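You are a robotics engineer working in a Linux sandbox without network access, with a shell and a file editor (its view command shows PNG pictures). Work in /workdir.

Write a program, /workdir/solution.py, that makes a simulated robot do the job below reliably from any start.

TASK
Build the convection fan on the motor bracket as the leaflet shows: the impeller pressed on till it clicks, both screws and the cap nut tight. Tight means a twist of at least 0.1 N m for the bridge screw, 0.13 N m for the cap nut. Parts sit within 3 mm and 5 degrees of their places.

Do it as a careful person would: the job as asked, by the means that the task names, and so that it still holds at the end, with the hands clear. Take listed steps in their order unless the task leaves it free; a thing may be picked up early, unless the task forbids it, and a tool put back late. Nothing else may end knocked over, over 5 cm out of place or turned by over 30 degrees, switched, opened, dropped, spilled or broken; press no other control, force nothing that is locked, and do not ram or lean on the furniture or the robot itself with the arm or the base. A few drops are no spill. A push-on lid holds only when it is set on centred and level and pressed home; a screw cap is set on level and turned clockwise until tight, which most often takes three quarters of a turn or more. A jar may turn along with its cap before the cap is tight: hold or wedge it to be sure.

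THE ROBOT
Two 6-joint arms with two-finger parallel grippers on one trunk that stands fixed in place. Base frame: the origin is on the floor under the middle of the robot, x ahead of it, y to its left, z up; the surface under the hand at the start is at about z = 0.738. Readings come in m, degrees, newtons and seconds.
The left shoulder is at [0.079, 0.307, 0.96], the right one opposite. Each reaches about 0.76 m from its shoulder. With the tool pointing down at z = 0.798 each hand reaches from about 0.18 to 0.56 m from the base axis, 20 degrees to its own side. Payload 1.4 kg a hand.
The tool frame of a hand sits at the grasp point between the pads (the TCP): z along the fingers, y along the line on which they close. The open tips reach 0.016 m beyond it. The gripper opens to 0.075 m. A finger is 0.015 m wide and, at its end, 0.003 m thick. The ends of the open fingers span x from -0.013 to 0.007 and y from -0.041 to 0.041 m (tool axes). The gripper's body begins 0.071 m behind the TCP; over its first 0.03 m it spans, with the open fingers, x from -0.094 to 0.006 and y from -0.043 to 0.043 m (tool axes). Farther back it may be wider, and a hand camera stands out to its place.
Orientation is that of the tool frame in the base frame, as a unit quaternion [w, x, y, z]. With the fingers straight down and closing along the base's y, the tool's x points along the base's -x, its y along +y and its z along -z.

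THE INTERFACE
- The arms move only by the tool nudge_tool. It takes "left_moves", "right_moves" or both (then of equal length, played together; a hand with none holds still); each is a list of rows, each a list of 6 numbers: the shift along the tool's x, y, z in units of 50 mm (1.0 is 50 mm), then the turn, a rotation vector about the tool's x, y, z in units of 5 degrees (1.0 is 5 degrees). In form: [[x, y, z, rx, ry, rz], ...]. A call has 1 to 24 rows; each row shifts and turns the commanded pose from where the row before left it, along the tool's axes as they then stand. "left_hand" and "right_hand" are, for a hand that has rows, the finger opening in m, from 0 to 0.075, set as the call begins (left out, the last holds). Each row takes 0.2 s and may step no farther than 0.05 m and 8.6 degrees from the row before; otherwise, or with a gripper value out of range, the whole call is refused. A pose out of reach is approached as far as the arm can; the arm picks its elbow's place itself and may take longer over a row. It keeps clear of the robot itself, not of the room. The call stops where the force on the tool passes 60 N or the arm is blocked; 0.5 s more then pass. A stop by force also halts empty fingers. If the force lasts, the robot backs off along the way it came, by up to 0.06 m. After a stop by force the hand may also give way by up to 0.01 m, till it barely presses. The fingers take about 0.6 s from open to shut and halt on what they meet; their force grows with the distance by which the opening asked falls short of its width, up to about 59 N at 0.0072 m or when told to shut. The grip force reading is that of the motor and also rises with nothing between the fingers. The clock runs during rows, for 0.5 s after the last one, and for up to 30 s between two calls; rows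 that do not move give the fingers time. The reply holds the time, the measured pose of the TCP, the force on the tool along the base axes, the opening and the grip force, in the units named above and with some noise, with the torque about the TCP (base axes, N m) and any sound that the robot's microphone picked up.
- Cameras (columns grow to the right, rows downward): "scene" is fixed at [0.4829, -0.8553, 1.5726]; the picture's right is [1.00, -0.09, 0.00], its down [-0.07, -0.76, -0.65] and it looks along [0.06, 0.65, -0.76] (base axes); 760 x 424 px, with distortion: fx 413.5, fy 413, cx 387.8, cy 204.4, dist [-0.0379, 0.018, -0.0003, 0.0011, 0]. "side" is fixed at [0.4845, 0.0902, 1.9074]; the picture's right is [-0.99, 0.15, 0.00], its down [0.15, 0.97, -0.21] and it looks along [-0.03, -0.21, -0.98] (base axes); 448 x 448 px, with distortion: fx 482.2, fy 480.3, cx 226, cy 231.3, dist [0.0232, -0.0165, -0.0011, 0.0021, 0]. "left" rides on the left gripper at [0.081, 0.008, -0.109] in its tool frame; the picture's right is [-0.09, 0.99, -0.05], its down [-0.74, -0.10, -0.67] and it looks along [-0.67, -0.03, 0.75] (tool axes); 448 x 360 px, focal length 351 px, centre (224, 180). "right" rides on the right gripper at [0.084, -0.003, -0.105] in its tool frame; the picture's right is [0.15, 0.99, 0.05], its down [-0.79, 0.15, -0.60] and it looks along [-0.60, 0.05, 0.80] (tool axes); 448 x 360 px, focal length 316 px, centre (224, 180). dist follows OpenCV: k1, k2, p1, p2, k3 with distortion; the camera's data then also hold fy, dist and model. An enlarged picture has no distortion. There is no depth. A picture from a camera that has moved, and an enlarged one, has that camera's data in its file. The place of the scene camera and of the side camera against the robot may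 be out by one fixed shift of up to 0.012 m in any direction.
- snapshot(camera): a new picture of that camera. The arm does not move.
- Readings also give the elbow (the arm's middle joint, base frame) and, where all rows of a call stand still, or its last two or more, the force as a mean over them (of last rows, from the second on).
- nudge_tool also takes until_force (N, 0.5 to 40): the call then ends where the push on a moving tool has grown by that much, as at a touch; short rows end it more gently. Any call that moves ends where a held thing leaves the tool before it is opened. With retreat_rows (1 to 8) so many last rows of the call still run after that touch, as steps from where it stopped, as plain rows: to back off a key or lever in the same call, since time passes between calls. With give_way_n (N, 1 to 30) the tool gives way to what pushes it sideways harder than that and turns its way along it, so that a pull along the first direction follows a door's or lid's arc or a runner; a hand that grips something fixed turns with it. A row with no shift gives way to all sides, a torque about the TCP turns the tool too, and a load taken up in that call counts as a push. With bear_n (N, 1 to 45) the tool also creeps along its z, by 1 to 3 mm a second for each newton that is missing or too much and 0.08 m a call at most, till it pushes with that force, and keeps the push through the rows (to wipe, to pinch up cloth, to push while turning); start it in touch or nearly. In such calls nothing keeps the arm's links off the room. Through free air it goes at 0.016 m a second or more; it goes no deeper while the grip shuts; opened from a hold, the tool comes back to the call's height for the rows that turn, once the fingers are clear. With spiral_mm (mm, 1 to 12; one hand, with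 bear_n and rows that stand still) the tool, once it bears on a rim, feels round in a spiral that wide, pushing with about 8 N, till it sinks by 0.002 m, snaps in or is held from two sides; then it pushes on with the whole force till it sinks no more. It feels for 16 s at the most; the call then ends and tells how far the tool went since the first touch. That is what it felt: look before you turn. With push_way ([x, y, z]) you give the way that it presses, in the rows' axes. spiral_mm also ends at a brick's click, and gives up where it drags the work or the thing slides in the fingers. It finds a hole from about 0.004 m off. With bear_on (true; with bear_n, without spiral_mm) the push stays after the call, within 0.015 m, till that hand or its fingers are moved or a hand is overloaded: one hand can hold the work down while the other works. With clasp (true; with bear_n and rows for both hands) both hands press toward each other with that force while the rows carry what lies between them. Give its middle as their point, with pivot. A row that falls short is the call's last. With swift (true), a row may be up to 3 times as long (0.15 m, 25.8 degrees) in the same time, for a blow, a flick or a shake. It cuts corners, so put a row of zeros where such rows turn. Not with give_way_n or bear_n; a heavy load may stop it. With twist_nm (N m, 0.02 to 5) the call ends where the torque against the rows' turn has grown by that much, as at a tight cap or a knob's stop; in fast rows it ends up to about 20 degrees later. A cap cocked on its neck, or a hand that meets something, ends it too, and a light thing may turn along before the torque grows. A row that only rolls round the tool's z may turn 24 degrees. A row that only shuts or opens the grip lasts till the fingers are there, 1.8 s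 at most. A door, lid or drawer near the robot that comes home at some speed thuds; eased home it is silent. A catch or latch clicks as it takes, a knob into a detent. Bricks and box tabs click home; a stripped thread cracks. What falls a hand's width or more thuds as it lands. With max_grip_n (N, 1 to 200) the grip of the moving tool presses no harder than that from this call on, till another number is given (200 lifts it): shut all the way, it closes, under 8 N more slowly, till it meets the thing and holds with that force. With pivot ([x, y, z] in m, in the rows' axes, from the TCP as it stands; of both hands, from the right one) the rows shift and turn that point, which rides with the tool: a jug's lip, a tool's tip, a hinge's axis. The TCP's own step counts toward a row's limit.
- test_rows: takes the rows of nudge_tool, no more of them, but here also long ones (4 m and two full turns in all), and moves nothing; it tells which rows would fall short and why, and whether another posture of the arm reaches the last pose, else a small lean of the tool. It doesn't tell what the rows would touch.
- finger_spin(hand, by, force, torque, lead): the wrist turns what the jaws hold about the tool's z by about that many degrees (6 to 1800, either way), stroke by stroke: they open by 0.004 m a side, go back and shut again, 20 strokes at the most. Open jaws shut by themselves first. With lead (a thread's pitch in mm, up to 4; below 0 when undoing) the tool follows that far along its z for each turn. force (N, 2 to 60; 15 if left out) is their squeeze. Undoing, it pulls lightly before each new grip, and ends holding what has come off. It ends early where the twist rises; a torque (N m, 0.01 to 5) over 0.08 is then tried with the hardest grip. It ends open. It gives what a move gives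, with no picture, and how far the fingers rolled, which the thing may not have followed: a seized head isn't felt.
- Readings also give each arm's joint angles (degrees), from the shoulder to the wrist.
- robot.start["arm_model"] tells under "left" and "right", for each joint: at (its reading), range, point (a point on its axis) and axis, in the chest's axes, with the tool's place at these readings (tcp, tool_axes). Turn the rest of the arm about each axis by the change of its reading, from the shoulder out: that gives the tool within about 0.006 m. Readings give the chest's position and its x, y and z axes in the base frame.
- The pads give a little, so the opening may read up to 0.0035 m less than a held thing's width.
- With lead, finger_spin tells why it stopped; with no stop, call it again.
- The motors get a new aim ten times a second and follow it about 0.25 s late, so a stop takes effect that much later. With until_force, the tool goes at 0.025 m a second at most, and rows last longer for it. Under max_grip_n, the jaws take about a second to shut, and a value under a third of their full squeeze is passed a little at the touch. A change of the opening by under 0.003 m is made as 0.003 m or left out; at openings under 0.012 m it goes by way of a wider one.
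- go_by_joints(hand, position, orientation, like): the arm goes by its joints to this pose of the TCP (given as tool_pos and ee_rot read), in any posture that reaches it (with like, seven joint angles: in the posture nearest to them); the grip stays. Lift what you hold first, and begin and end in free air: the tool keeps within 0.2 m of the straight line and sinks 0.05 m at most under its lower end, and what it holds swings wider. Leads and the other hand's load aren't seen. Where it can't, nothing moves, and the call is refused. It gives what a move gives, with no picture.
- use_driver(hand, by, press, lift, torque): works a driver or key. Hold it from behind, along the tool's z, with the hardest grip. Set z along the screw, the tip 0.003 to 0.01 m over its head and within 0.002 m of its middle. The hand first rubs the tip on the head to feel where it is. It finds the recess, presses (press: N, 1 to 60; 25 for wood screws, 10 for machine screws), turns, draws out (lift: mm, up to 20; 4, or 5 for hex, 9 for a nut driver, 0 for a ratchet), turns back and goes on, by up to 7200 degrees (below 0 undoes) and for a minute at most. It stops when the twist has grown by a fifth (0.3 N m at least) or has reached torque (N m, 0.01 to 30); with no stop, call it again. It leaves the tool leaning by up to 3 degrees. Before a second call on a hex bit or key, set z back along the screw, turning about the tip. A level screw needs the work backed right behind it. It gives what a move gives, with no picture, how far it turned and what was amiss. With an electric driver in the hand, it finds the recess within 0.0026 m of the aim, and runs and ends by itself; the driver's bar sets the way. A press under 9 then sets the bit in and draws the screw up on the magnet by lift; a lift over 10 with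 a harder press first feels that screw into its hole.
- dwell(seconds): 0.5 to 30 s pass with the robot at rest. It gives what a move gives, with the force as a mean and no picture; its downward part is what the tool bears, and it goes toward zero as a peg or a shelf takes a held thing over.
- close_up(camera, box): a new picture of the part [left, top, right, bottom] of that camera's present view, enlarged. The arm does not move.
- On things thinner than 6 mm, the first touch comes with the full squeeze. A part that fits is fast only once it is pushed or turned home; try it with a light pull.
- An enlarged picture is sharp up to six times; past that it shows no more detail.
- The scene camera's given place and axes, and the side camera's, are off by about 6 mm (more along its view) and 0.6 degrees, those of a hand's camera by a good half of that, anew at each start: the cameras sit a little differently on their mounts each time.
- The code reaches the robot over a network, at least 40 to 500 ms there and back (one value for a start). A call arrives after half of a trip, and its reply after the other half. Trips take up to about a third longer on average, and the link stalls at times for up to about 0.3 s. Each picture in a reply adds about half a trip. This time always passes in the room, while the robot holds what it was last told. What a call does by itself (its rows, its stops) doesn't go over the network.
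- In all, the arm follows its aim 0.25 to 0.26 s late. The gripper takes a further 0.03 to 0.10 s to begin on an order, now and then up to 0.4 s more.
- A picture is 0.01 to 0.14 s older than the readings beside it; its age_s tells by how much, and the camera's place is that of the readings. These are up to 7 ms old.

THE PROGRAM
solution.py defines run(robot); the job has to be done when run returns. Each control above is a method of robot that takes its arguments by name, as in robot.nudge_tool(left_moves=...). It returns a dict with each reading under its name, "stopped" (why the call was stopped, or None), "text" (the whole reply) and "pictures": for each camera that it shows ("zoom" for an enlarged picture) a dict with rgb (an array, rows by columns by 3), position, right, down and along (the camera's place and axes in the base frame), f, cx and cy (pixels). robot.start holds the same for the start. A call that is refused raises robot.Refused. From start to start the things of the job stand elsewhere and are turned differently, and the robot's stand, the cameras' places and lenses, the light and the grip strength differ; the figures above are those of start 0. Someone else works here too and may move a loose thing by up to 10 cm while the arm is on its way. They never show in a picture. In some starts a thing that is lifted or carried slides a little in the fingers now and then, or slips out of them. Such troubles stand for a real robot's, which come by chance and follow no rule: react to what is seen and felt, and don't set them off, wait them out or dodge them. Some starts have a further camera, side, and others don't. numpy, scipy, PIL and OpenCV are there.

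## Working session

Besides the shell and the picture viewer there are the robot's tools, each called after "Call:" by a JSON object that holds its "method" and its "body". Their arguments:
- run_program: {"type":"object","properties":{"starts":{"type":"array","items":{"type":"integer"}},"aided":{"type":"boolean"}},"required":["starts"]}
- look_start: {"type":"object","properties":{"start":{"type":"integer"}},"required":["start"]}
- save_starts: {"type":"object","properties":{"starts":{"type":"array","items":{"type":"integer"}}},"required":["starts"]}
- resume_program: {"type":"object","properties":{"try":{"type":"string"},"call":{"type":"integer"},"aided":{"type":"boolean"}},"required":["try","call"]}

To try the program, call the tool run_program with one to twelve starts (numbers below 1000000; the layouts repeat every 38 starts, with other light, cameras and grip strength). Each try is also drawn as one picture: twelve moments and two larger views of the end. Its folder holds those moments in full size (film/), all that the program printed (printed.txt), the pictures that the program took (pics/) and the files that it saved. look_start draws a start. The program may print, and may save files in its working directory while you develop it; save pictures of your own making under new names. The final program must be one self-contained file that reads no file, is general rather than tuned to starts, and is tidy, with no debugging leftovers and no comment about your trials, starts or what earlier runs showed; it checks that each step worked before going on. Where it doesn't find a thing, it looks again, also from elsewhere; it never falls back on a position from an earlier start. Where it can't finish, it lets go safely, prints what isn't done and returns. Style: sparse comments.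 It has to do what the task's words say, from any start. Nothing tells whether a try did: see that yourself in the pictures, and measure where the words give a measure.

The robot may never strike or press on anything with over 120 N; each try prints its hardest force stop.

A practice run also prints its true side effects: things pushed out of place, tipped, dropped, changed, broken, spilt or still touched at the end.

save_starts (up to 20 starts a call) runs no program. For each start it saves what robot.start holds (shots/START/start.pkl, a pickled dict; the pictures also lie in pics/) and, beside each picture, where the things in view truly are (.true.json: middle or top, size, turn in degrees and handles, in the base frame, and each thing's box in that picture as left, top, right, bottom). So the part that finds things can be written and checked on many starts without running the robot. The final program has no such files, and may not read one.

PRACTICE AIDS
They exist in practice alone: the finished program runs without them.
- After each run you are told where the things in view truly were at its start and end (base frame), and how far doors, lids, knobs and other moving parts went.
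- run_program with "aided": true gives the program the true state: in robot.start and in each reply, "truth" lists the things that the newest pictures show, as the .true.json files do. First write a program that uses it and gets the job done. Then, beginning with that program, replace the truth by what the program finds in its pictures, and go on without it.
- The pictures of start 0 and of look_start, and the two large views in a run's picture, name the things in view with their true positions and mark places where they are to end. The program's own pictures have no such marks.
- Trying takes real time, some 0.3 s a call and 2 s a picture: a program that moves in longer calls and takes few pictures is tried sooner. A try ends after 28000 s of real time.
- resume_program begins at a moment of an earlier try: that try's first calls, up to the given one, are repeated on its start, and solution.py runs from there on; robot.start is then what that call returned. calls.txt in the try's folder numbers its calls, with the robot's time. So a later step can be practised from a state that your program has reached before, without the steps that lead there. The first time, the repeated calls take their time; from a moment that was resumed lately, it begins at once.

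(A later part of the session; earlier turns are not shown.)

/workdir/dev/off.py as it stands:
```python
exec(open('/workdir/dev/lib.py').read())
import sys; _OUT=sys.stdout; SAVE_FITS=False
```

```bash
cd /workdir && cat dev/replay.py && cat dev/debug.py && cat win.sh lg.sh sm.sh
```

```text
exec(open('/workdir/dev/off.py').read())
import json,glob,os,re
os.makedirs('/tmp/rp',exist_ok=True); os.chdir('/tmp/rp'); KEEP=False
class End(Exception): pass
def picture(run,n,_c={}):
    if run not in _c:
        F=sorted((f for f in glob.glob(f'/workdir/runs/{run}/pics/*.png') if '/000_' not in f),key=lambda f:int(os.path.basename(f).split('_')[0]))
        N=[int(l.split()[0]) for l in open(f'/workdir/runs/{run}/calls.txt') if 'close_up' in l or 'snapshot' in l]
        assert len(F)==len(N),(len(F),len(N)); _c[run]=dict(zip(N,F))
    f=_c[run][n]
    return f.split('_')[-1][:-4],dict(json.load(open(f[:-3]+'json')),rgb=cv2.imread(f)[...,::-1].copy())
class Replay:
    Refused=RuntimeError
    def __init__(s,run,last=1e9):
        s.run=run; s.last=last; s.C={c[0]:c for c in _pk.load(open(f'/workdir/runs/{run}/log.pkl','rb'))[0]}
    def __getattr__(s,name):
        if name.startswith('__'): raise AttributeError
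        def call(**kw):
            _N[0]+=1; n,nm,k,r=s.C[_N[0]]
            pic=name in('snapshot','close_up')
            if n>s.last or pic!=(nm in('snapshot','close_up')): raise End(n)
            if 'truth' in r: TRUTH['now']=r['truth']
            if pic: p=picture(s.run,n)[1]; r=dict(r,pictures={'zoom':p,kw['camera']:p})
            return r
        return call
def before(run,n): return max(k for k in (int(re.search(r'state(\d+)',f)[1]) for f in glob.glob(f'/workdir/runs/{run}/state*.pkl')) if k<=n)

# ======== development harness ========
import pickle as _pk, time as _time, traceback as _tb
np.set_printoptions(suppress=True, precision=2, linewidth=200)
_OUT = None; _N = [0]; _PICS = []; _CALLS = []; TRUTH = {}; _FITS = []; SAVE_FITS = True; KEEP = True
NAMES = {'motor bracket': 'bracket', 'motor rotor': 'rotor', 'motor stator': 'stator', 'thrust bush': 'bush', 'bearing bridge': 'bridge', 'cooling disc': 'disc', 'shaft collar': 'collar', 'fiber washer': 'washer', 'bridge screw': 'screw', 'fan impeller': 'impeller', 'cap nut': 'nut', 'long spacer': 'long spacer', 'short spacer': 'short spacer'}
def say(*a):
    print(f'#{_N[0]}', *a, file=_OUT, flush=True)
_STD = ('tool_pos', 'ee_rot', 'contact_force', 'mean force', 'wrist_torque', 'grip_width', 'grasp_force', 'joint angles', 'elbow', 'chest', 'joints allow', 'times; it', 'taken', 'stops so far')
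class Spy:
    def __init__(s, robot): s.r = robot; s.start = robot.start; s.Refused = robot.Refused
    def __getattr__(s, name):
        f = getattr(s.r, name)
        def call(**kw):
            _N[0] += 1
            r = f(**kw)
            ex = [l for l in r['text'].split('\n') if not l.startswith('t:') and not any(k in l.split(':')[0] for k in _STD)]
            if ex or r['stopped']: say('  REPLY', name, r['stopped'], ex)
            if 'truth' in r: TRUTH['now'] = r['truth']
            _CALLS.append((_N[0], name, kw, {k: v for k, v in r.items() if k != 'pictures'}))
            return r
        return call
def draw(view, items, sc=1, im=None):
    if im is None: im = cv2.resize(np.ascontiguousarray(view.rgb[..., ::-1]), None, fx=sc, fy=sc, interpolation=cv2.INTER_CUBIC)
    for shapes, T, col, hid in items:
        P = outline(shapes, T, 4 * T[2, 3] / view.f)[0]; P = apply(T, P)
        if hid: P = P[~hid(P)]
        for x, y in view.pixels(P).clip(-9, 3000): cv2.circle(im, (int(round((x + .5) * sc - .5)), int(round((y + .5) * sc - .5))), sc // 2, col, -1)
    return im
_shoot = Bench.shoot
def shoot(self, camera, box=None):
    v = _shoot(self, camera, box); v.n = _N[0]; v.cam = camera
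    if KEEP: _PICS.append(dict(n=v.n, cam=camera, png=cv2.imencode('.jpg', v.rgb, [1, 97])[1], f=v.f, cx=v.centre[0] + .5, cy=v.centre[1] + .5, C=v.frame.pose(), level=self.level(), arms=[(a.q.copy(), a.width, a.pose(), a.mount, a.camera.local(), a.play.copy(), a.held and a.held.kind) for a in self.arms], truth=TRUTH.get('now'), things=[(t.kind, t.pose()) for t in self.things]))
    return v
Bench.shoot = shoot
_match = match
def match(view, shapes, guesses, hidden):
    fit = _match(view, shapes, guesses, hidden); expected = guesses[len(guesses) // 2][0]
    name = next((n for n, s in DRAWINGS.items() if s is shapes or shapes[0] in s), 'other')
    if hasattr(view, 'n') and SAVE_FITS:
        C = view.frame.pose()
        if fit:
            say(f'   fit {view.cam} {name} score {fit.score:.2f} n {fit.count} share {fit.share:.2f} strain {fit.strain:.1f} d', C[:3, :3] @ (fit.T[:3, 3] - expected[:3, 3]) / MM, (C @ expected)[:3, :3] @ untwist(inv(expected) @ fit.T)[3:] / DEG)
            _FITS.append(dict(n=view.n, name=name, T=fit.T, info=fit.info, pull=fit.pull, score=fit.score, strain=fit.strain))
        else: say(f'   fit {view.cam} {name} none')
        view.im = draw(view, [(shapes, fit.T, (0, 0, 255) if fit.good(.45) else (255, 0, 255), hidden)] if fit else [(shapes, expected, (255, 255, 0), hidden)], im=getattr(view, 'im', None)); view.k = getattr(view, 'k', 0) + 1
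        if fit: cv2.putText(view.im, f'{name} {fit.score:.2f} {fit.strain:.0f}', (3, 15 + 13 * view.k), 0, .4, (0, 255, 255), 1)
        cv2.imwrite(f'f{view.n:04d}.jpg', view.im, [1, 90])
    return fit
def true_pose(t, level):
    k = NAMES[t['name']]; c = np.array(t['centre']); T = yawed(t['yaw'] * DEG, [c[0], c[1], level + (0.012 if k == 'washer' else 0)])
    if k == 'stator': T = T @ pose([-0.016, 0, 0])
    if k == 'screw': T = T @ yawed(np.pi / 2) @ pose([-.0078, 0, 0]) @ LYING['screw']
    return T
def run(robot):
    global _OUT
    _OUT = open('log.txt', 'w'); t0 = _time.time()
    if 'truth' in robot.start: TRUTH['now'] = robot.start['truth']
    try: main(Spy(robot))
    except Exception: say(_tb.format_exc()); print('EXC', _tb.format_exc()[-300:])
    finally:
        say('real', _time.time() - t0, 'cpu', _time.process_time(), 'MB', __import__('resource').getrusage(0).ru_maxrss // 1024)
        _pk.dump((_CALLS, _FITS), open('log.pkl', 'wb'))
        for k in range(0, len(_PICS), 60): _pk.dump(_PICS[k:k + 60], open(f'pics{k // 60}.pkl', 'wb'))

def from_truth(B, robot):
    TR = [t for t in robot.start['truth'] if t['name'] in NAMES]
    level = np.mean([t['centre'][2] - t['size'][2] / 2 for t in TR if NAMES[t['name']] not in ('washer', 'screw')])
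    B.top.T = pose(UP * level); B.belief.fade(B.top.own, .1, 0)
    for t in TR: B.add(NAMES[t['name']], true_pose(t, level), deviations(1.5, 0, 0, 1 if NAMES[t['name']] != 'screw' else 3))
    edge = min(t['centre'][0] for t in TR) - .03
    B.edge = edge
    B.mounted['bracket'] = next(t for t in B.things if t.kind == 'bracket')
def calibrate(B):
    for A in B.arms: A.relax()
    for A in B.arms:
        br = min((t for t in B.things if t.kind in ('bracket', 'stator')), key=lambda t: norm(t.place() - A.base) + .1 * (t.kind == 'stator'))
        P = br.place() + UP * .01; far = max(0, norm((P - A.base)[:2]) - .42) * 150
        for w, (h, yaw, tilt) in zip((.075, .04, .075), [(.18, 0, 10), (.13, -30, 30), (.16, 60, 10)]):
            for extra in range(0, 40, 5):
                Rr = hand_axes(bearing(P - A.base), (tilt + extra) * DEG) @ rot(UP * yaw * DEG); T = pose(P - Rr @ np.array([-.5 * (h - .05), 0, h]), Rr)
                if slack(A.joints(T)) > 0 and Space(B, A).room(A.joints(T), w) > .02:
                    B.travel(A, T, w); v = B.shoot(A.side); B.measure_fingers(A, v); B.measure(v, br); break

class _P(_pk.Pickler):
    def persistent_id(s, o):
        if isinstance(o, Spy): return 'robot'
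        if isinstance(o, type) and globals().get(o.__name__) is o and o.__module__ == Spy.__module__: return 'c:' + o.__name__
        if isinstance(o, Space): return 'none'
        if isinstance(o, np.ndarray):
            for k, v in SKINS.items():
                if v is o: return 's:' + k
        if isinstance(o, list):
            for k, v in DRAWINGS.items():
                if v is o: return 'd:' + k
def save_state(obj):
    with open(f'state{_N[0]}.pkl', 'wb') as f: _P(f).dump(obj)
    say('CHECKPOINT')
Hold.blind, Hold.tries, Seat.tries = False, 0, 0
def load_state(run, n, robot):
    class U(_pk.Unpickler):
        def persistent_load(s, p): return robot if p == 'robot' else None if p == 'none' else SKINS[p[2:]] if p[0] == 's' else globals()[p[2:]] if p[0] == 'c' else DRAWINGS[p[2:]]
    _N[0] = n
    return U(open(f'/workdir/runs/{run}/state{n}.pkl', 'rb')).load()
def DBG(*a): pass
def tr(kind):
    return [(np.round(np.array(t['centre']) * 1000).astype(int).tolist(), t.get('yaw', 0), t.get('tilt', 0)) for t in TRUTH.get('now', []) if NAMES.get(t['name']) == kind]
CZ = {'rotor': 59.4, 'long spacer': 8, 'stator': 14.5, 'short spacer': 6, 'bush': 5.25, 'bridge': 4.5, 'screw': 8.2, 'disc': 6, 'collar': 6, 'impeller': 9, 'washer': 2, 'nut': 8}
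def rel(thing):
    "true place of the thing's origin in the bracket's frame (if upright), its yaw and tilt"
    b = tr('bracket'); t = tr(thing.kind)
    if b: TRUTH['b'] = b
    b = TRUTH.get('b')
    if not b or not t: return 'T?'
    c, yaw, tilt = min(t, key=lambda e: norm(np.array(e[0]) * MM - thing.place(thing.middle)))
    p = rot(-UP * b[0][1] * DEG) @ (np.array(c) - b[0][0]) + [-16 * (thing.kind == 'stator'), 0, 29 - CZ.get(thing.kind, 29)]
    return f'T({p[0]:.0f},{p[1]:.0f},{p[2]:.0f} y{yaw:.0f} t{tilt})'
LIMIT = 1e9
def CHECKPOINT(B, pending):
    if _time.time() - _T0 > LIMIT: raise SystemError('time limit')
    if not pending and _N[0] > TRUTH.get('saved', -9) + 3: save_state(B); TRUTH['saved'] = _N[0]
_T0 = _time.time()

def audit(B, robot):
    for cam in B.fixed:
        T = robot.snapshot(camera=cam).get('truth', [])
        b = next((t for t in T if t['name'] == 'motor bracket'), None)
        if b: say('AUDIT', '; '.join(f"{NAMES[t['name']][:7]} {','.join('%.0f' % v for v in rot(-UP * b['yaw'] * DEG) @ (np.array(t['centre']) - b['centre']) / MM + [-16 * ('stator' in t['name']), 0, 29 - CZ[NAMES[t['name']]]])} t{t.get('tilt')}" for t in T if t['name'] in NAMES and t is not b)); break
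_scan = Finder.scan
def scan(self, *a):
    if _time.time() - _T0 > LIMIT: raise SystemError('time limit')
    return _scan(self, *a)
Finder.scan = scan
#!/bin/bash
# win.sh START RUN FROM TO
/workdir/lg.sh $1 $2 | awk -F'[# ]' -v a=$3 -v b=$4 '$2>=a && $2<=b' | grep -v "CHECKP\|torque grew" | sed 's/Style(x=\([-0-9.]*\), z=\([-0-9.]*\).*)/S(\1,\2)/' | cut -c1-${C:-170}
#!/bin/bash
# lg.sh START [RUN] ; F=1 keeps fits
R=$(ls -d /workdir/runs/$2*_start$1 | tail -1); P="  fit|  trim|^ +[~^]+$"; [ -n "$F" ] && P=" none$|  trim|^ +[~^]+$"
grep -v -E "$P" $R/log.txt | sed 's/np.float64//g; s/\(\.[0-9][0-9]\)[0-9]*/\1/g; s/  */ /g' | cut -c1-${W:-170}
#!/bin/bash
# sm.sh RUN : one summary per start
for d in /workdir/runs/$1_start*; do
  L=$d/log.txt
  echo "== ${d##*_start}: seated $(grep -c 'seated True' $L) tight $(grep -c 'tight True True' $L) picks $(grep -c ' PICK' $L) $(grep -E 'DONE|GAVE UP|^[A-Za-z]*Error' $L | head -1 | cut -c1-90) $(grep ' real ' $L | sed 's/\.[0-9]*//g')"
  grep TROUBLE $L | sed 's/ TROUBLE the//; s/ \[.*//; s/stopped in row.*hand)://; s/; the commanded.*//; s/is not where it should be/lost/' | tr '\n' ';' | cut -c1-${W:-600}; echo
done | grep -v '^$'
```

```bash
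cd /workdir && F=1 C=230 ./win.sh 5 039 640 690
```

```text
#641 stroke True 80 3.54 [-24.48 -0.62 64.44] 9.8 0.12 T(-26,-1,52 y143 t0) -53.0 [([380, 137, 769], -117.0, 0)]
#645 stroke True 79 3.76 [-23.52 -1.91 64.36] 9.8 0.25 T(-26,-1,51 y58 t0) -52.0 [([380, 137, 769], -117.0, 0)]
#648 stroke True 79 3.97 [-39.54 -5.78 64.61] 9.2 0.54 T(-25,-0,51 y-20 t0) -90.0 [([372, 168, 769], -155.0, 0)]
#651 stroke True 78 4.19 [-38.66 0.24 65.09] 9.1 0.5 T(-25,-0,51 y-94 t0) -160.0 [([383, 194, 769], 131.0, 0)]
#654 stroke True 80 4.41 [-28.1 3.22 64.65] 0.0 0.01 T(-26,-0,51 y-73 t0) -137.0 [([368, 166, 769], 152.0, 0)]
#654 TROUBLE the fingers find nothing to turn []
#660 fit right bracket score 0.89 n 20 share 0.05 strain 5.6 d [ 1.22 -1.47 -1.16] [-0.16 0.18 -0.55]
#660 fit right stator score 0.31 n 83 share 0.12 strain 0.8 d [ 0.01 -0.54 -1.33] [-0.09 0.04 0.02]
#660 fit right rotor score 0.28 n 85 share 0.34 strain 7.1 d [-2.94 0.76 0.13] [-0.07 0.64 0.08]
#660 fit right bridge score 0.42 n 94 share 0.39 strain 3.1 d [ 0.67 -0.97 -1.73] [-0.08 -0.07 0.13]
#660 fit right screw score 0.53 n 56 share 1.00 strain 6.3 d [ 2.21 -3.87 -1.74] [-0.24 0.1 -0.35]
#660 fit right screw score 0.47 n 45 share 0.65 strain 20.3 d [-0.08 -0.35 -4.04] [ 0.19 -0.54 0.21]
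#664 fit left bracket score 0.11 n 175 share 0.47 strain 2.1 d [ 1.48 -0.92 0.58] [ 0.03 -0.27 -0.25]
#664 fit left bracket score 0.18 n 179 share 0.49 strain 1.2 d [ 1.34 -2.45 -0.8 ] [ 0.05 0.07 -1.44]
#664 fit left stator score 0.11 n 314 share 0.65 strain 2.2 d [ 0.9 -1.84 1.49] [-0.17 -0.24 -0.18]
#664 fit left rotor score 0.12 n 78 share 0.42 strain 6.9 d [1.94 2.69 0.4 ] [-0.08 -0.05 0.36]
#664 fit left bridge score 0.18 n 143 share 0.82 strain 6.1 d [ 2.49 -0.36 1.63] [ 0.08 -0.5 -0.34]
#664 fit left screw score 0.62 n 39 share 1.00 strain 16.1 d [-0.81 -7.3 1.24] [-0.5 -0.12 -0.6 ]
#664 fit left screw score 0.62 n 47 share 0.85 strain 17.5 d [-1.78 0.14 -1.95] [ 0.09 -0.49 0.09]
#666 fit left bracket score 0.31 n 91 share 0.27 strain 16.8 d [-0.83 -2.35 -0.08] [ 0.04 -0.02 -0.97]
#666 fit left bracket score 0.34 n 92 share 0.27 strain 0.6 d [-0.75 -2.02 -0.09] [ 0.02 0.06 -1.32]
#666 fit left stator score 0.05 n 371 share 0.76 strain 0.9 d [-0.42 0.47 0.6 ] [ 0.08 0.01 -0.1 ]
#666 fit left rotor score 0.17 n 71 share 0.38 strain 4.5 d [ 1.23 -2.15 -0.28] [-0.17 -0.14 -0.07]
#666 fit left bridge score 0.21 n 137 share 0.84 strain 4.5 d [ 1.01 -1.31 -1.38] [-0.14 -0.04 -0.1 ]
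#666 fit left screw score 0.64 n 44 share 0.90 strain 10.8 d [ 0.81 -4.16 -0.38] [-0.3 -0.12 -0.31]
#666 fit left screw score 0.49 n 17 share 0.33 strain 2.2 d [ 0.54 -0.08 -1.21] [0.07 0. 0.08]
#667 fit scene bracket score 0.14 n 149 share 0.34 strain 0.2 d [ 0.01 -0. -0.01] [ 0. -0. 0.]
#667 fit scene bracket score 0.17 n 143 share 0.34 strain 0.4 d [ 1.23 -1.42 0. ] [ 0. 0. -1.4]
#667 fit scene stator score 0.09 n 506 share 0.83 strain 0.0 d [-0. 0. -0.] [-0. -0. -0.]
#667 fit scene rotor score 0.13 n 70 share 0.23 strain 0.0 d [-0. 0.01 -0. ] [-0. 0. 0.]
#667 fit scene bridge score 0.23 n 167 share 0.82 strain 0.8 d [-0.01 0.01 -0.03] [ 0.03 -0. -0. ]
#667 fit scene screw score 0.18 n 30 share 0.41 strain 0.3 d [-0.11 0.05 0.29] [-0.04 -0.01 -0. ]
#668 fit side bracket score 0.09 n 154 share 0.31 strain 0.0 d [ 0.01 -0.01 0.02] [ 0. -0. -0.]
#668 fit side bracket score 0.38 n 143 share 0.29 strain 2.1 d [-0.67 -5.38 -0.01] [-0. 0. -1.51]
#668 fit side stator score 0.05 n 532 share 0.86 strain 0.0 d [-0. 0. -0.] [-0. 0. 0.]
#668 fit side rotor score 0.16 n 74 share 0.28 strain 0.0 d [ 0. -0. 0.01] [-0. -0. 0.]
#668 fit side bridge score 0.15 n 148 share 0.71 strain 0.2 d [ 0. 0.02 -0.01] [0. 0.01 0. ]
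#668 fit side short spacer score 0.11 n 15 share 0.18 strain 0.0 d [ 0. -0. -0.02] [-0. 0.02 -0. ]
#668 fit side short spacer score 0.13 n 11 share 0.14 strain 0.1 d [-0.01 0. 0. ] [-0. 0.03 0. ]
#668 fit side bush score 0.10 n 11 share 0.15 strain 0.1 d [-0.03 -0.08 -0.13] [ 0.01 -0. 0. ]
#668 fit side screw score 0.23 n 74 share 0.83 strain 0.2 d [ 0.02 -0. 0. ] [-0. -0. 0.04]
#670 fit left bracket score 0.35 n 112 share 0.49 strain 10.2 d [-1.09 -1.52 0.19] [-0.01 -0.02 -0.68]
#670 fit left bracket score 0.39 n 114 share 0.49 strain 1.8 d [-4.18 0.25 -0.55] [ 0.02 0.02 -1.3 ]
#670 fit left stator score 0.08 n 218 share 0.65 strain 1.6 d [ 1.08 0.04 -0.27] [-0.01 -0.14 -0.12]
#670 fit left rotor score 0.18 n 34 share 0.35 strain 1.9 d [ 0.65 1.37 -0.44] [ 0.08 -0.01 0.05]
#670 fit left bridge score 0.24 n 103 share 0.88 strain 7.9 d [-2.67 -0.64 -0.21] [ 0.07 0.24 -0.1 ]
#670 fit left screw score 0.48 n 37 share 1.00 strain 0.5 d [ 0.2 0.8 -0.28] [0.07 0. 0.03]
#670 fit left screw score 0.57 n 30 share 1.00 strain 4.3 d [ 0.71 -1.95 -0.08] [-0.14 -0.08 -0.02]
#672 fit left bracket score 0.15 n 188 share 0.55 strain 3.3 d [-0.15 -1.66 -1.01] [-0.04 0.05 -0.24]
#672 fit left bracket score 0.22 n 216 share 0.65 strain 6.4 d [24.47 40.78 -0.6 ] [ 0.03 0.1 -8.42]
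#672 fit left stator score 0.16 n 343 share 0.85 strain 1.1 d [ 0.2 -1.17 0.29] [-0.06 -0.07 -0.07]
#672 fit left rotor score 0.26 n 75 share 0.49 strain 3.8 d [ 1.62 -0. 1.63] [ 0.01 -0.22 -0.07]
#672 fit left bridge score 0.29 n 133 share 0.85 strain 3.2 d [0.47 0.74 1.06] [-0.12 -0.09 0.28]
#672 fit left short spacer score 0.05 n 10 share 0.21 strain 0.3 d [-0.08 -0.61 -0.09] [-0.05 -0. -0.04]
#672 fit left screw score 0.53 n 29 share 1.00 strain 0.7 d [ 0.78 -0.6 0.59] [-0.02 -0.12 -0.08]
#672 fit left screw score 0.48 n 31 share 0.76 strain 3.7 d [-0.31 -0. -0.65] [-0.08 -0.16 0.12]
#673 fit scene bracket score 0.15 n 143 share 0.37 strain 0.1 d [ 0. -0. -0.] [ 0. -0. 0.]
#673 fit scene bracket score 0.56 n 103 share 0.27 strain 5.2 d [31.7 24.3 -0.01] [-0. -0. -1.68]
#673 shifted bracket False
#673 fit scene stator score 0.18 n 231 share 0.52 strain 0.8 d [ 0.04 -0.07 0. ] [-0.01 -0. -0.17]
#673 fit scene bridge score 0.15 n 41 share 0.25 strain 0.6 d [ 0.07 -0.08 -0.01] [ 0. -0.01 -0.05]
#673 STEADY right ((0.06), -0.04) [-45.84 40. -90. ] 1.56 [ 71.2 56.14 -7.57 16.88 32.85 -39.02]
#677 fit right bracket score 0.16 n 138 share 0.38 strain 6.0 d [-1.11 2.54 1.66] [ 0.32 -0.17 0.38]
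#677 fit right bracket score 0.21 n 141 share 0.38 strain 10.6 d [-4.18 9.86 -0.44] [-0.01 -0.02 -0.27]
#677 fit right stator score 0.10 n 452 share 0.84 strain 3.7 d [-1.02 0.74 -0.46] [ 0.34 0.06 -0.23]
#677 fit right rotor score 0.19 n 68 share 0.29 strain 4.7 d [ 2.59 -2. 0.61] [-0.1 -0.14 -0.3 ]
#677 fit right bridge score 0.19 n 153 share 0.79 strain 3.9 d [-0.46 2.22 0.99] [-0.08 -0.08 0.33]
#677 fit right screw score 0.56 n 52 share 1.00 strain 16.2 d [ 2.1 -5.64 -1.98] [-0.26 0.12 -0.43]
#677 fit right screw score 0.01 n 35 share 0.56 strain 0.1 d [ 0.09 0.02 -0.22] [-0.02 -0. 0.02]
#680 steady [ 67.95 -43.57 11.02] [0.3, -1.5, 5.4] [([368, 166, 769], 152.0, 0)]
#680 TIGHTEN left 94.29 6.29
#682 fit left bracket score 0.10 n 54 share 0.17 strain 2.2 d [-0.03 1.21 0.68] [ 0.03 -0.01 0.22]
#682 fit left bracket score 0.12 n 50 share 0.16 strain 1.0 d [ 0.78 -0.59 0.34] [-0.04 -0.04 2.65]
#682 fit left stator score 0.38 n 65 share 0.15 strain 1.3 d [-0.91 -0.09 -0.14] [-0.01 0.08 0.15]
#682 fit left rotor score 0.22 n 72 share 0.44 strain 3.3 d [0.95 1.11 0.98] [-0.06 0. 0.11]
#682 fit left bridge score 0.13 n 107 share 0.55 strain 1.5 d [1.15 0.03 0.31] [-0.03 -0.08 0.05]
#682 fit left screw score 0.51 n 49 share 1.00 strain 6.6 d [-1.31 -2.65 -0.48] [-0.09 0.09 -0.18]
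#682 fit left screw score 0.14 n 44 share 0.90 strain 0.6 d [-0.39 0.12 0.3 ] [-0.05 -0.08 0.1 ]
#683 fit left screw score 0.08 n 146 share 0.85 strain 0.3 d [-0.21 0.01 0.01] [-0.03 -0.06 0.08]
#683 fit left screw score 0.08 n 147 share 0.85 strain 0.1 d [ 0.15 -0.1 0.22] [ 0.04 0.04 -0.03]
#686 fit left bracket score 0.22 n 119 share 0.33 strain 1.9 d [ 0.91 1.23 -0.61] [ 0.11 -0.1 -0.08]
#686 fit left bracket score 0.23 n 116 share 0.33 strain 1.5 d [-2.32 2.93 0.23] [ 0.02 0.05 -1.05]
#686 fit left stator score 0.17 n 361 share 0.80 strain 2.9 d [ 1.7 -0.77 -0.27] [-0.06 -0.16 -0. ]
#686 fit left rotor score 0.11 n 76 share 0.39 strain 2.1 d [ 1.49 -0.66 -0.04] [-0.07 -0.17 0.01]
#686 fit left bridge score 0.20 n 161 share 0.84 strain 5.3 d [ 1.86 0.94 -0.79] [ 0.04 -0.18 0.43]
#686 fit left screw score 0.44 n 59 share 0.95 strain 0.2 d [-0.44 -0.02 -0.16] [0. 0.04 0.05]
#686 fit left screw score 0.20 n 49 share 0.91 strain 1.0 d [-0.88 0.58 -0.01] [0.06 0.07 0.04]
#687 fit left screw score 0.15 n 138 share 0.89 strain 1.8 d [-0.94 1.1 -0.21] [0.06 0.1 0.07]
#687 fit left screw score 0.15 n 138 share 0.90 strain 0.9 d [-0.56 0.64 -1.58] [-0.07 -0.15 0.04]
#690 fit left bracket score 0.08 n 99 share 0.26 strain 1.1 d [ 0.82 -0.68 0.15] [-0.03 -0.09 -0.1 ]
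#690 fit left bracket score 0.09 n 99 share 0.26 strain 1.4 d [-2.94 -2.4 -0.15] [-0.02 0.05 0.24]
#690 fit left stator score 0.22 n 156 share 0.32 strain 8.7 d [ 1.37 3.15 -0.53] [ 0.3 -0.16 -0.05]
#690 fit left rotor score 0.15 n 84 share 0.44 strain 3.4 d [-0.35 -1.75 1.17] [-0.28 0.12 0. ]
#690 fit left bridge score 0.15 n 147 share 0.84 strain 2.0 d [ 0.25 1.54 -0.5 ] [ 0.14 -0.03 0.03]
#690 fit left screw score 0.71 n 19 share 0.40 strain 4.8 d [-1.51 1.37 -2.06] [ 0.25 0.24 -0.04]
#690 fit left screw score 0.20 n 45 share 0.87 strain 4.4 d [ 1.52 -0.93 1.51] [-0.16 -0.16 -0.03]
```

```bash
cd /workdir && cat src/g_world.py src/e_belief.py src/c_parts.py
```

```text
# ---------------------------------------------------------------- the bench

CELL, CORNER = 4 * MM, np.array([0.16, -0.8])


def cells(points):
    return ((points[..., :2] - CORNER) / CELL).round().clip(0, [199, 399]).astype(np.int32)


class Bench:
    """The cameras, the arms and the things, and the ways to measure where they are."""

    def __init__(self, robot):
        self.robot, self.belief, self.things = robot, Belief(), []
        self.top = Frame(self.belief, None, pose(UP * 0.738), deviations(0, 8, 0.05, 0))
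        self.arms = [Arm(robot, side, self.belief) for side in ('left', 'right')]
        self.arms[1].partner, self.arms[0].partner = self.arms
        self.lenses = robot.start['pictures']
        self.cameras = {arm.side: arm.camera for arm in self.arms}
        self.clutter = np.array(list(itertools.product(np.arange(0.5, 0.8, 0.01), np.arange(-0.7, 0.7, 0.01), [0.98])))
        self.shore, self.failed, self.eyes, self.greens = None, [], [], {name: [] for name in self.lenses}
        self.fixed = [name for name in self.lenses if name not in self.cameras]
        for name in self.fixed:
            self.cameras[name] = Frame(self.belief, None, camera_pose(self.lenses[name]), deviations(8, 11, 0.6, 0.6))

    def level(self):
        return self.top.place()[2]

    def inland(self, points):
        """How far points are from the edge of the bench."""
        x, y = np.moveaxis(cells(points), -1, 0)
        return self.shore[y, x]

    def add(self, kind, T, errors, support=None):
        support = support or self.top
        thing = Thing(kind, self.belief, support, inv(support.pose()) @ T, np.zeros(6))
        thing.loosen(thing.doubt(errors, pivot=thing.middle * [1, 1, thing.kind == 'screw']))
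        self.things.append(thing)
        return thing

    def forget(self, thing):
        self.things.remove(thing)
        if thing.own[-1] == len(self.belief.x) - 1:
            self.belief.x, self.belief.P = self.belief.x[:-6], self.belief.P[:-6, :-6]

    def shoot(self, camera, box=None):
        if box is None:
            picture = self.robot.snapshot(camera=camera)['pictures'][camera]
        else:
            picture = self.robot.close_up(camera=camera, box=[int(round(b)) for b in box])['pictures']['zoom']
        for arm in self.arms:
            if arm.side == camera:
                axes = (camera_pose(picture) @ inv(arm.mount))[:3, :3]
                arm.q = inverse(pose(picture['position'] - axes @ arm.mount[:3, 3], axes), arm.base)
        return View(picture, self.cameras[camera], self.greens[camera])

    def zoom(self, camera, point, radius):
        """An enlarged picture of a ball round the point, or None if that is out of sight."""
        lens = self.lenses[camera]
        size, p = np.array(np.shape(lens['rgb'])[1::-1]), apply(inv(self.cameras[camera].pose()), point)
        u = p[:2] / max(p[2], 1e-3)
        u = u * (1 + lens.get('dist', [0])[0] * min(u @ u, 1)) * lens['f'] + [lens['cx'], lens['cy']]
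        span = radius / max(p[2], 1e-3) * lens['f']
        if p[2] < 0.03 or (abs(u - size / 2) > size / 2 + 0.7 * span).any():
            return None
        half = size / 2 * np.clip(2 * span / size.min(), 1 / 6, 1)
        if half[0] > 0.45 * size[0]:
            return self.shoot(camera)
        u = np.clip(u, half, size - half)
        return self.shoot(camera, np.concatenate([u - half, u + half]))

    def hider(self, view, *ignored):
        """A test for whether points in the camera's frame are hidden by the hands or by other things."""
        C = view.frame.pose()
        others = [(thing, inv(thing.pose()) @ C) for thing in self.things if thing not in ignored]

        def hidden(points):
            out = np.zeros(len(points), bool)
            rays = points / norm(points, axis=1)[:, None]
            for thing, T in others:
                middle = apply(inv(T), thing.middle)
                if (middle @ middle - (rays @ middle) ** 2).min() < (thing.size + 2 * MM) ** 2:
                    out |= covered(thing.shapes, T[:3, 3], apply(T, points - rays * 0.8 * MM), 0.3 * MM)
            for arm in self.arms:
                out |= arm.hides(C[:3, 3], apply(C, points), arm.camera is view.frame)
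            return out
        return hidden

    def take(self, view, frame, fit):
        slots = sorted(set(view.frame.slots()) ^ set(frame.slots()))
        self.belief.learn(lambda: untwist(inv(view.frame.pose() @ fit.T) @ frame.pose()), slots, fit.info, fit.pull)

    def compare(self, view, thing, doubt=0, turn=0):
        T, spread_ = self.belief.relation(view.frame, thing)
        if T[2, 3] < 0.03:
            return None
        guesses = []
        for M in thing.turns(turn):
            R = np.kron(np.eye(2), M[:3, :3])
            guesses.append((T @ M, R.T @ spread_ @ R + doubt))
        return match(view, thing.shapes, guesses, self.hider(view, thing))

    def measure(self, view, thing, doubt=None, least=0.45, turn=0, astray=None):
        """Looks for a thing at its expected place, or shifted and turned, and learns from it. Tells if it is there.

        An arm that is named as astray may be farther off than usual, too."""
        if view is None:
            return False
        fit = self.compare(view, thing)
        if doubt is not None and (fit is None or fit.score < 0.8 or fit.strain > 20):
            kept = self.belief.P.copy()
            if astray:
                self.belief.fade(astray.wobble, 1, np.diag(3 * WOBBLE) ** 2)
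            shifted = self.compare(view, thing, doubt, turn)
            if shifted and shifted.good(least) and not (fit and fit.good(shifted.score - 0.07) and fit.strain < 25):
                say('shifted', thing.kind, bool(astray))
                thing.loosen(doubt)
                thing.T, fit = inv(thing.parent.pose()) @ view.frame.pose() @ shifted.expected, shifted
            else:
                self.belief.P = kept
        if fit and fit.good(least):
            self.take(view, thing, fit)
            return True
        return False

    def measure_fingers(self, arm, view):
        guess = self.belief.relation(view.frame, arm)
        fit = match(view, finger_lines(arm.width), [guess], lambda points: np.zeros(len(points), bool))
        if fit and fit.score > 0.5:
            self.take(view, arm, fit)


# ---------------------------------------------------------------- what is known

class Belief:
    """One Kalman filter over the errors of the arms, the cameras and the places of the things."""

    def __init__(self):
        self.x, self.P = np.zeros(0), np.zeros((0, 0))

    def add(self, deviations):
        slots = list(range(len(self.x), len(self.x) + len(deviations)))
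        self.x, self.P = np.pad(self.x, (0, len(slots))), np.pad(self.P, (0, len(slots)))
        self.P[slots, slots] = np.square(deviations)
        return slots

    def fade(self, slots, keep, noise):
        self.x[slots] *= keep
        self.P[slots] *= keep
        self.P[:, slots] *= keep
        self.P[np.ix_(slots, slots)] += noise

    def slopes(self, quantity, slots):
        value, H = quantity(), []
        for slot in slots:
            self.x[slot] += 1e-6
            H.append((quantity() - value) / 1e-6)
            self.x[slot] -= 1e-6
        return value, np.array(H).T

    def relation(self, a, b):
        """The pose of frame b in frame a, and its covariance."""
        T, slots = inv(a.pose()) @ b.pose(), sorted(set(a.slots()) ^ set(b.slots()))
        H = self.slopes(lambda: untwist(inv(a.pose() @ T) @ b.pose()), slots)[1]
        return T, H @ self.P[np.ix_(slots, slots)] @ H.T

    def learn(self, quantity, slots, info, pull=0.0):
        """Takes in that the quantity is about zero, with that information matrix."""
        before = self.x.copy()
        for _ in range(2):
            value, H = self.slopes(quantity, slots)
            PH = self.P[:, slots] @ H.T
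            gain = PH @ inv(np.eye(len(value)) + info @ H @ PH[slots])
            self.x = before + gain @ (pull - info @ (value + H @ (before - self.x)[slots]))
        self.P -= gain @ info @ PH.T
        self.P = (self.P + self.P.T) / 2


def deviations(across, up, tilt, turn):
    return np.array([across * MM, across * MM, up * MM, tilt * DEG, tilt * DEG, turn * DEG])


class Frame:
    """A pose, known with some error, against a parent frame."""

    def __init__(self, belief, parent, T, errors):
        self.belief, self.parent, self.T, self.own = belief, parent, T, belief.add(errors)

    def fix(self, parent, T):
        self.parent, self.T = parent, inv(parent.pose()) @ T
        self.belief.fade(self.own, 0, 0)

    def doubt(self, errors, axes=np.eye(3), pivot=np.zeros(3)):
        """The covariance of errors along axes of the base frame and about a point of this one."""
        M = np.kron(np.eye(2), self.pose()[:3, :3].T @ axes)
        M[:3, 3:] = np.cross(pivot, M[3:, 3:].T).T
        return M @ np.diag(np.square(errors)) @ M.T

    def loosen(self, doubt):
        self.T = self.local()
        self.belief.x[self.own] = 0
        self.belief.fade(self.own, 1, doubt)

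    def local(self):
        return self.T @ twist(self.belief.x[self.own])

    def pose(self):
        return self.local() if self.parent is None else self.parent.pose() @ self.local()

    def place(self, point=(0, 0, 0)):
        return apply(self.pose(), point)

    def slots(self):
        return self.own + ([] if self.parent is None else self.parent.slots())


class Thing(Frame):
    def __init__(self, kind, *placing):
        super().__init__(*placing)
        self.kind, self.shapes, self.skin, self.weight = kind, DRAWINGS[kind], SKINS[kind], WEIGHTS.get(kind, 0)
        self.middle = (self.skin.min(0) + self.skin.max(0)) / 2
        self.size = norm(self.skin - self.middle, axis=1).max()

    def points(self):
        return apply(self.pose(), self.skin)

    def turns(self, most):
        """Steps of turning about the vertical through its middle, as far as they make it look different."""
        up, step = self.pose()[2, :3], np.clip(6 * MM / self.size, 5 * DEG, 15 * DEG)
        n = int(round(min(most, SYMMETRY.get(self.kind, 0) / 2 if abs(up[2]) > 0.9 else np.pi) / step))
        return [pose(self.middle, rot(up * k * step)) @ pose(-self.middle) for k in range(-n, n + 1)]


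# ---------------------------------------------------------------- part drawings

DRAWINGS = {
    'bracket': [Box((-79.7, 79.7), (-54.8, 54.8), (4, 7), 'grey'), patch((25, 75.2), (-48.5, -39.4), 7),
                Round(10.95, (7, 18), 'brass', bore=4.2), Round(3.95, (7, 33.8), 'brass', -55),
                Round(4.35, (7, 58), 'steel', 26, 2.55), Round(4.35, (7, 58), 'steel', -26, 2.55)],
    'rotor': [Round(4, (0.7, 16), 'steel'), Round(15, (15.9, 34), 'steel'), Round(14, 35), Round(4, (35, 64.2), 'steel'),
              Round(3, (65, 107.4), 'steel'), Round(2.9, (107.2, 117.2), 'steel'), Round(2, 118.7)],
    'long spacer': [Round(8, (0, 16), 'blue', bore=5.1)],
    'stator': [Box((-36, 36), (-27, 27), (0, 20), 'black'), Round(16.1, 20), Round(4.85, 20, x=26),
               Round(4.85, 20, x=-26), Box((39, 66), (-17, 17), (2, 27), 'copper'),
               Box((36, 64), (19, 27), (0, 20), 'black'), Box((36, 64), (-27, -19), (0, 20), 'black'),
               Box((37.7, 68), (17, 19), (0, 29)), Box((37.7, 68), (-19, -17), (0, 29))],
    'short spacer': [Round(8, (0, 12), 'brass', bore=5.1)],
    'bush': [Round(8, (0, 10.5), 'white', bore=4.4)],
    'bridge': [Box((-37, 37), (-11, 11), (0, 9), 'grey'), Round(8.95, 9, 'brass', bore=4.15),
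               Round(3.15, 9, x=26), Round(3.15, 9, x=-26)],
    'screw': [Round(2.9, (1.5, 12.2), 'steel'), Round(2, 0), Round(5.5, (12.2, 15.4), 'steel'), Round(4.45, 16.4)],
    'disc': [Round(27, (0, 1.5), 'white'), Round(8, (1.5, 12), 'white', bore=3.25)] + vanes(6, (14, 25.9), 0.62, (1.5, 11), 'white'),
    'collar': [Round(8, (0, 12), 'black', bore=3.3)],
    'impeller': [Round(68, (0, 2), 'black'), Round(11.9, (2, 15), 'black', bore=3.1)] + vanes(8, (42, 67.3), 0.5, (2, 18), 'black'),
    'washer': [Round(11, (0, 4), 'red', bore=3.3)],
    'nut': [Round(13.2, (0, 12), 'brass')],
    'rest': [Box((-19.3, 19.3), (-19.3, 19.3), (0, 4)), Box((-19.3, 19.3), (-5.8, 5.8), (4, 12))],
}
SKINS = {kind: np.vstack([shape.skin(5 * MM) for shape in shapes if shape.solid]) for kind, shapes in DRAWINGS.items()}
BORE = DRAWINGS['stator'][1]
SKINS['stator'] = np.vstack([SKINS['stator'][norm(SKINS['stator'][:, :2], axis=1) > BORE.radius],
                             BORE.circle(BORE.radius, BORE.high, 3 * MM)[0]])
SYMMETRY = {'bracket': 360 * DEG, 'stator': 360 * DEG, 'bridge': 180 * DEG, 'rest': 180 * DEG, 'disc': 60 * DEG,
            'impeller': 45 * DEG}
PARTS = Counter({'bracket': 1, 'impeller': 1, 'stator': 1, 'disc': 1, 'bridge': 1, 'rotor': 1, 'nut': 1, 'washer': 1,
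                 'long spacer': 2, 'short spacer': 2, 'bush': 1, 'collar': 1, 'screw': 2})
RINGS = ('long spacer', 'short spacer', 'bush', 'collar')
KEYED = ('stator', 'bridge')
LYING = {kind: pose(UP * z * MM, rot([0, tilt * DEG, 0]))
         for kind, z, tilt in [('screw', 2.45, 76), ('rotor', 15, 90), ('nut', 13.2, 90), *((ring, 8, 90) for ring in RINGS)]}
WEIGHTS = {'bracket': 6.0, 'stator': 4.0, 'rotor': 1.3, 'impeller': 1.0, 'bridge': 0.4, 'nut': 0.3}

# A style of grip: x and z of the point between the pads, the width, the floor under the tips, a cost, the part's
# axis that the jaws close along (if they do), a turn of all this about z, and how far the hand leans round z.
Style = namedtuple('Style', 'x z width floor cost axis turn lean', defaults=(0, 0, None, 0, 0))
GRIPS = {'bracket': [Style(0, 13, 22, 7), Style(26, 40, 9, 7, 1), Style(-26, 40, 9, 7, 1)],
         'rotor': [Style(0, 53, 8), Style(0, 85, 6, 0, 1), Style(0, 25, 30, 0, 2)],
         'stator': [Style(16, 13, 54, axis=1), Style(-25, 19, 22, 0, 4, 0),
                    *(Style(-29.5, 19, 31, 0, 4.5, 0, turn * DEG) for turn in (-36.9, 36.9))],
         'bridge': [Style(x, 5, 22, 0, abs(x) / 28, 1) for x in (0, 14, -14, 28, -28)],
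         'long spacer': [Style(0, 11, 16)], 'short spacer': [Style(0, 7, 16)], 'bush': [Style(0, 6, 16)],
         'collar': [Style(0, 7, 16)], 'screw': [Style(0, 13.8, 11)], 'disc': [Style(0, 7, 52, 0.5)],
         'impeller': [Style(0, 9, 24, 2)], 'washer': [Style(0, 2, 22, -3), Style(0, 2, 22, -1.5, 1)], 'nut': [Style(0, 7, 26.5)]}
ASLANT = Style(0, 11, 13, 0, 5)  # a screw taken anyhow, to be laid down elsewhere

# A finger by height: z, the x of its back edge, its thickness.
FINGER = ((16.3, -5.1, 2.7), (1, -18.6, 5.4), (-11.1, -26.3, 7.55), (-29, -37.6, 14.85), (-44, -52, 21), (-68, -92, 24))
FRONT = 6


def finger_lines(width):
    half = width / MM / 2
    return [path(*[(back, side * half, z) for z, back, _ in FINGER[3::-1]], (FRONT, side * half, FINGER[0][0]),
                 *[(FRONT, side * (half + thick), z) for z, _, thick in FINGER[:5]]) for side in (1, -1)]


FINGER_HULLS = [Hull([(x, y, z) for z, back, thick in rows for x in (FRONT, back) for y in (0, thick)])
                for rows in (FINGER[:3], FINGER[2:5], FINGER[4:])]
HAND_HULLS = [Box((-94, 6), (-45, 45), (-92, -68)), Box((-92, -14), (-30, 30), (-200, -92))]
```

```bash
cd /workdir && cat src/d_vision.py
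```

```text
# ---------------------------------------------------------------- pictures

# The ranges of lightness, greenness and warmth against the bench.
TONES = {'bench': ((-0.6, 0.3), (-0.35, 1.2), (-0.09, 0.09)), 'dark': ((-9, -0.5), (-2.5, 0.25), (-0.12, 0.14)),
         'black': ((-9, -0.1), (-2.5, -0.5), (-0.12, 0.14)), 'steel': ((-9, 9), (-2.2, -0.35), (-0.1, 0.2)),
         'grey': ((-0.3, 9), (-2.2, -0.4), (-0.12, 0.16)), 'white': ((-0.15, 9), (-2.2, -0.35), (-0.1, 0.18)),
         'blue': ((-9, 9), (-9, 9), (-9, -0.14)), 'brass': ((-9, 9), (-0.3, 9), (0.2, 9)),
         'copper': ((-9, 9), (-9, 9), (0.25, 9)), 'red': ((-0.7, 9), (-9, -1.3), (0.25, 9))}


class View:
    """A picture, freed of distortion, with its camera's frame and the bench's colour in that camera's other pictures."""

    def __init__(self, picture, frame, greens):
        self.frame, self.greens, self.f = frame, greens, picture['f']
        self.centre = np.array([picture['cx'], picture['cy']]) - 0.5
        self.rgb = np.asarray(picture['rgb'], np.uint8)
        if 'dist' in picture:
            ideal = np.array([[self.f, 0, self.centre[0]], [0, self.f, self.centre[1]], [0, 0, 1]])
            lens = ideal.copy()
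            lens[1, 1] = picture.get('fy', self.f)
            self.rgb = cv2.undistort(self.rgb, lens, np.array(picture['dist'], float), None, ideal)
        self.size, self.maps = np.array(self.rgb.shape[1::-1]), {}

    @property
    def soft(self):
        if 'soft' not in self.maps:
            self.maps['soft'] = cv2.GaussianBlur(self.rgb.astype(np.float32) + 25, (0, 0), 0.7)
        return self.maps['soft']

    def pixels(self, points):
        return points[..., :2] / np.maximum(points[..., 2:], 1e-3) * self.f + self.centre

    def inside(self, pixels, border=3):
        return ((pixels > border) & (pixels < self.size - 1 - border)).all(-1)

    def project(self, T, points, ways):
        """Pixels and normals of edge points."""
        u = self.pixels(apply(T, points))
        t = self.pixels(apply(T, points + ways * 1e-5)) - u
        return u, t[:, ::-1] * [1, -1] / (norm(t, axis=1)[:, None] + 1e-15)

    def nearest_edges(self, u, normals, reach):
        """For each pixel, the offset along its normal to the likeliest edge, and that edge's clearness."""
        steps = np.arange(-2 * reach - 2, 2 * reach + 3) * 0.5
        line = u[:, None] + steps[None, :, None] * normals[:, None]
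        along = normals[:, None, ::-1] * [-1, 1]
        colour = sum(cv2.remap(self.soft, (line + k * along).astype(np.float32), None, cv2.INTER_CUBIC,
                               borderMode=cv2.BORDER_REPLICATE) for k in (-2.4, -1.2, 0, 1.2, 2.4))
        slope = norm(colour[:, 2:] - colour[:, :-2], axis=2) / colour.mean((1, 2))[:, None]
        before, here, after, steps = slope[:, :-2], slope[:, 1:-1], slope[:, 2:], steps[2:-2]
        clear = ((here > before) & (here >= after)) * here ** 2 / (here ** 2 + 0.05 ** 2)
        rows, best = np.arange(len(u)), (clear * here ** 0.25 * np.exp(-2 * (steps / reach) ** 2)).argmax(1)
        a, b, c = before[rows, best], here[rows, best], after[rows, best]
        return steps[best] + np.clip(0.25 * (a - c) / np.minimum(a - 2 * b + c, -1e-6), -0.25, 0.25), clear[rows, best]

    def edge_maps(self, shrink):
        """Eight maps of how clearly an edge with that normal runs through each pixel."""
        if shrink not in self.maps:
            image = cv2.GaussianBlur(np.log(self.soft), (0, 0), 0.5 * shrink)[::shrink, ::shrink]
            gx, gy = cv2.Sobel(image, -1, 1, 0) / 8, cv2.Sobel(image, -1, 0, 1) / 8
            xx, xy, yy = (gx * gx).sum(2), (gx * gy).sum(2), (gy * gy).sum(2)
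            maps = []
            for a in np.arange(8) * np.pi / 8:
                across = xx * np.cos(a) ** 2 + xy * np.sin(2 * a) + yy * np.sin(a) ** 2
                clear = across / (across + 5 * (xx + yy - across) + 0.3 * cv2.dilate(xx + yy, None) + 0.025 ** 2)
                clear = clear.astype(np.float32)
                maps.append(cv2.GaussianBlur(clear, (0, 0), 0.8) - 0.5 * cv2.blur(clear, (15, 15)))
            self.maps[shrink] = np.array(maps)
        return self.maps[shrink]

    def tones(self):
        """For each tone, the pixels that have it, judged against the green bench round them."""
        red, green, blue = cv2.split(np.log(self.soft - 13))
        colour = np.dstack([(red + green + blue) / 3, green - (red + blue) / 2, (red - blue) / 2])
        small = cv2.resize(colour, None, fx=0.25, fy=0.25, interpolation=cv2.INTER_AREA)
        bare = abs(small[..., 2] + 0.05) < 0.2
        if bare.mean() > 0.1:
            bare &= small[..., 1] > np.percentile(small[bare, 1], 88) - 0.05
            self.greens.append(np.median(small[bare], 0))
        usual = np.median(self.greens or [(4.8, 0.18, 0)], 0).astype(np.float32)
        bare = ((small[..., 1] > 0.81 * usual[1] - 0.034) & (abs(small[..., 2] - usual[2]) < 0.12))[..., None]
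        sums = cv2.GaussianBlur(np.dstack([small * bare, bare]), (0, 0), 10)
        ground = cv2.resize((sums[..., :3] + 0.02 * usual) / (sums[..., 3:] + 0.02), colour.shape[1::-1])
        colour -= ground
        colour[..., 1] /= 0.5 * ground[..., 1] + 0.09
        tones = {tone: cv2.inRange(colour, *zip(*ranges)) > 0 for tone, ranges in TONES.items()}
        tones['steel'] |= tones['dark']
        tones['black'] |= tones['dark']
        return tones

    def slide(self, u, normals, reach, shrink):
        """How well an outline matches at each shift up to reach: the shifts and their scores."""
        maps, n = self.edge_maps(shrink), int(np.ceil(reach / shrink))
        kinds = np.round(np.arctan2(normals[:, 1], normals[:, 0]) / np.pi * 8).astype(int) % 8
        total = np.zeros((2 * n + 1, 2 * n + 1), np.float32)
        for kind, (x, y) in zip(kinds, np.round(u / shrink).astype(int).tolist()):
            x0, y0 = max(x - n, 0), max(y - n, 0)
            piece = maps[kind, y0:max(y + n + 1, 0), x0:max(x + n + 1, 0)]
            if piece.size:
                total[y0 - y + n:y0 - y + n + piece.shape[0], x0 - x + n:x0 - x + n + piece.shape[1]] += piece
        return np.stack(np.meshgrid(*[np.arange(-n, n + 1) * shrink] * 2), -1), total / len(u)


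def outline(shapes, T, gap):
    """Points and directions of the edges that a camera sees of shapes at pose T in its frame."""
    eye = inv(T)[:3, 3]
    edges = [shape.edges(eye, gap) for shape in shapes]
    points, ways = np.vstack([e[0] for e in edges]), np.vstack([e[1] for e in edges])
    keep = ~covered(shapes, eye, points, -0.03 * MM)
    return points[keep], ways[keep]


def covered(shapes, eye, points, margin):
    hidden = np.zeros(len(points), bool)
    for shape in shapes:
        if getattr(shape, 'solid', True):
            hidden |= shape.hides(eye, points, margin)
    return hidden


def pixel_rates(view, T, points, normals):
    """How the pixels move along their normals with a twist of the thing."""
    p = apply(T, points)
    pull = np.column_stack([normals, -(normals * p[:, :2]).sum(1) / p[:, 2]]) * (view.f / p[:, 2:]) @ T[:3, :3]
    return np.hstack([pull, np.cross(points, pull)])


class Fit:
    """The pose in a camera's frame at which a drawing best matches the picture's edges, near an expected pose."""

    def __init__(self, view, shapes, T, expected, spread_, hidden, reaches):
        self.T, self.expected, self.score, self.count = T, expected, 0.0, 0
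        stiff = inv(spread_ + np.eye(6) * 1e-12)
        for k, reach in enumerate(reaches):
            scale = view.f / T[2, 3]
            if k % 3 == 0:
                points, ways = outline(shapes, T, 4 / scale)
                keep = view.inside(view.pixels(apply(T, points))) & ~hidden(apply(T, points))
                points, ways, self.share = points[keep], ways[keep], keep.mean()
                if len(points) < 10:
                    return
            u, normals = view.project(T, points, ways)
            miss, clear = view.nearest_edges(u, normals, reach)
            rates, home, x = pixel_rates(view, T, points, normals), untwist(inv(T) @ expected), np.zeros(6)
            noise = np.hypot(0.3, 0.07 * MM * scale)
            width = max(reach / 4, 1.3 * noise)
            ray = np.append(points.mean(0) - inv(T)[:3, 3], np.zeros(3)) * 0.12 * MM * scale / norm(u.std(0))
            left = miss
            for _ in range(4):
                weight = clear / (1 + (left / width) ** 2) ** 1.5 / noise ** 2 / (1.5 + len(u) / 80)
                info, pull = rates.T @ (rates * weight[:, None]), rates.T @ (weight * miss)
                sizing = np.outer(ray, ray) / (1 + ray @ info @ ray)  # a small error of size looks like one of distance
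                self.info, self.pull = info - info @ sizing @ info, pull - info @ sizing @ pull
                x = solve(self.info + stiff, self.pull + stiff @ home)
                left = miss - rates @ (x + sizing @ (pull - info @ x))
            T = T @ twist(x)
        self.T, self.pull, self.count = T, self.pull - self.info @ x, len(u)
        self.score = np.mean(clear * (abs(left) < 0.5 + 1.2 * noise))
        self.strain, self.moved = (home - x) @ stiff @ (home - x), norm((T - expected) @ [*points.mean(0), 1])

    def good(self, least):
        ample = self.count > (50 if self.score > 0.85 else 70) or self.count > 24 and (self.share > 0.45 or self.moved < 2.5 * MM)
        return self.score > least and self.strain < 40 and ample


def match(view, shapes, guesses, hidden):
    """Searches round each guessed pose, as far as its spread allows, and gives the best Fit or None."""
    starts = []
    for T, spread_ in guesses:
        points, ways = outline(shapes, T, 4 * T[2, 3] / view.f)
        rates = pixel_rates(view, T, np.tile(points.mean(0), (2, 1)), np.eye(2))
        blur = rates @ spread_ @ rates.T + np.eye(2)
        reach = min(3.5 * np.sqrt(np.linalg.eigvalsh(blur)[1]), 200)
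        u, normals = view.project(T, points, ways)
        keep = view.inside(u, -reach / 3) & ~hidden(apply(T, points))
        if keep.sum() < 10:
            continue
        shrink = int(np.clip(np.ptp(u[keep], axis=0).max() / 70, 1, max(1, min(reach / 8, 3))))
        shifts, score = view.slide(u[keep], normals[keep], reach, shrink)
        score -= 0.004 * ((shifts @ inv(blur)) * shifts).sum(-1)
        peaks = score >= cv2.dilate(score, np.ones((5, 5), np.uint8))
        for k in np.argsort(-score[peaks])[:2]:
            step = spread_ @ rates.T @ solve(blur, shifts[peaks][k])
            starts.append((score[peaks][k], T @ twist(step), T, spread_, shrink))
    starts.sort(key=lambda start: -start[0])
    fits = [Fit(view, shapes, T, home, spread_, hidden, (3 + 2 * shrink, 2 + 2 * shrink, 3 + shrink, 4, 3, 3))
            for score, T, home, spread_, shrink in starts[:min(2 + len(guesses) // 3, 6)] if score > 0.7 * starts[0][0]]
    return max((fit for fit in fits if fit.count), key=lambda fit: fit.score - 0.003 * fit.strain, default=None)
```

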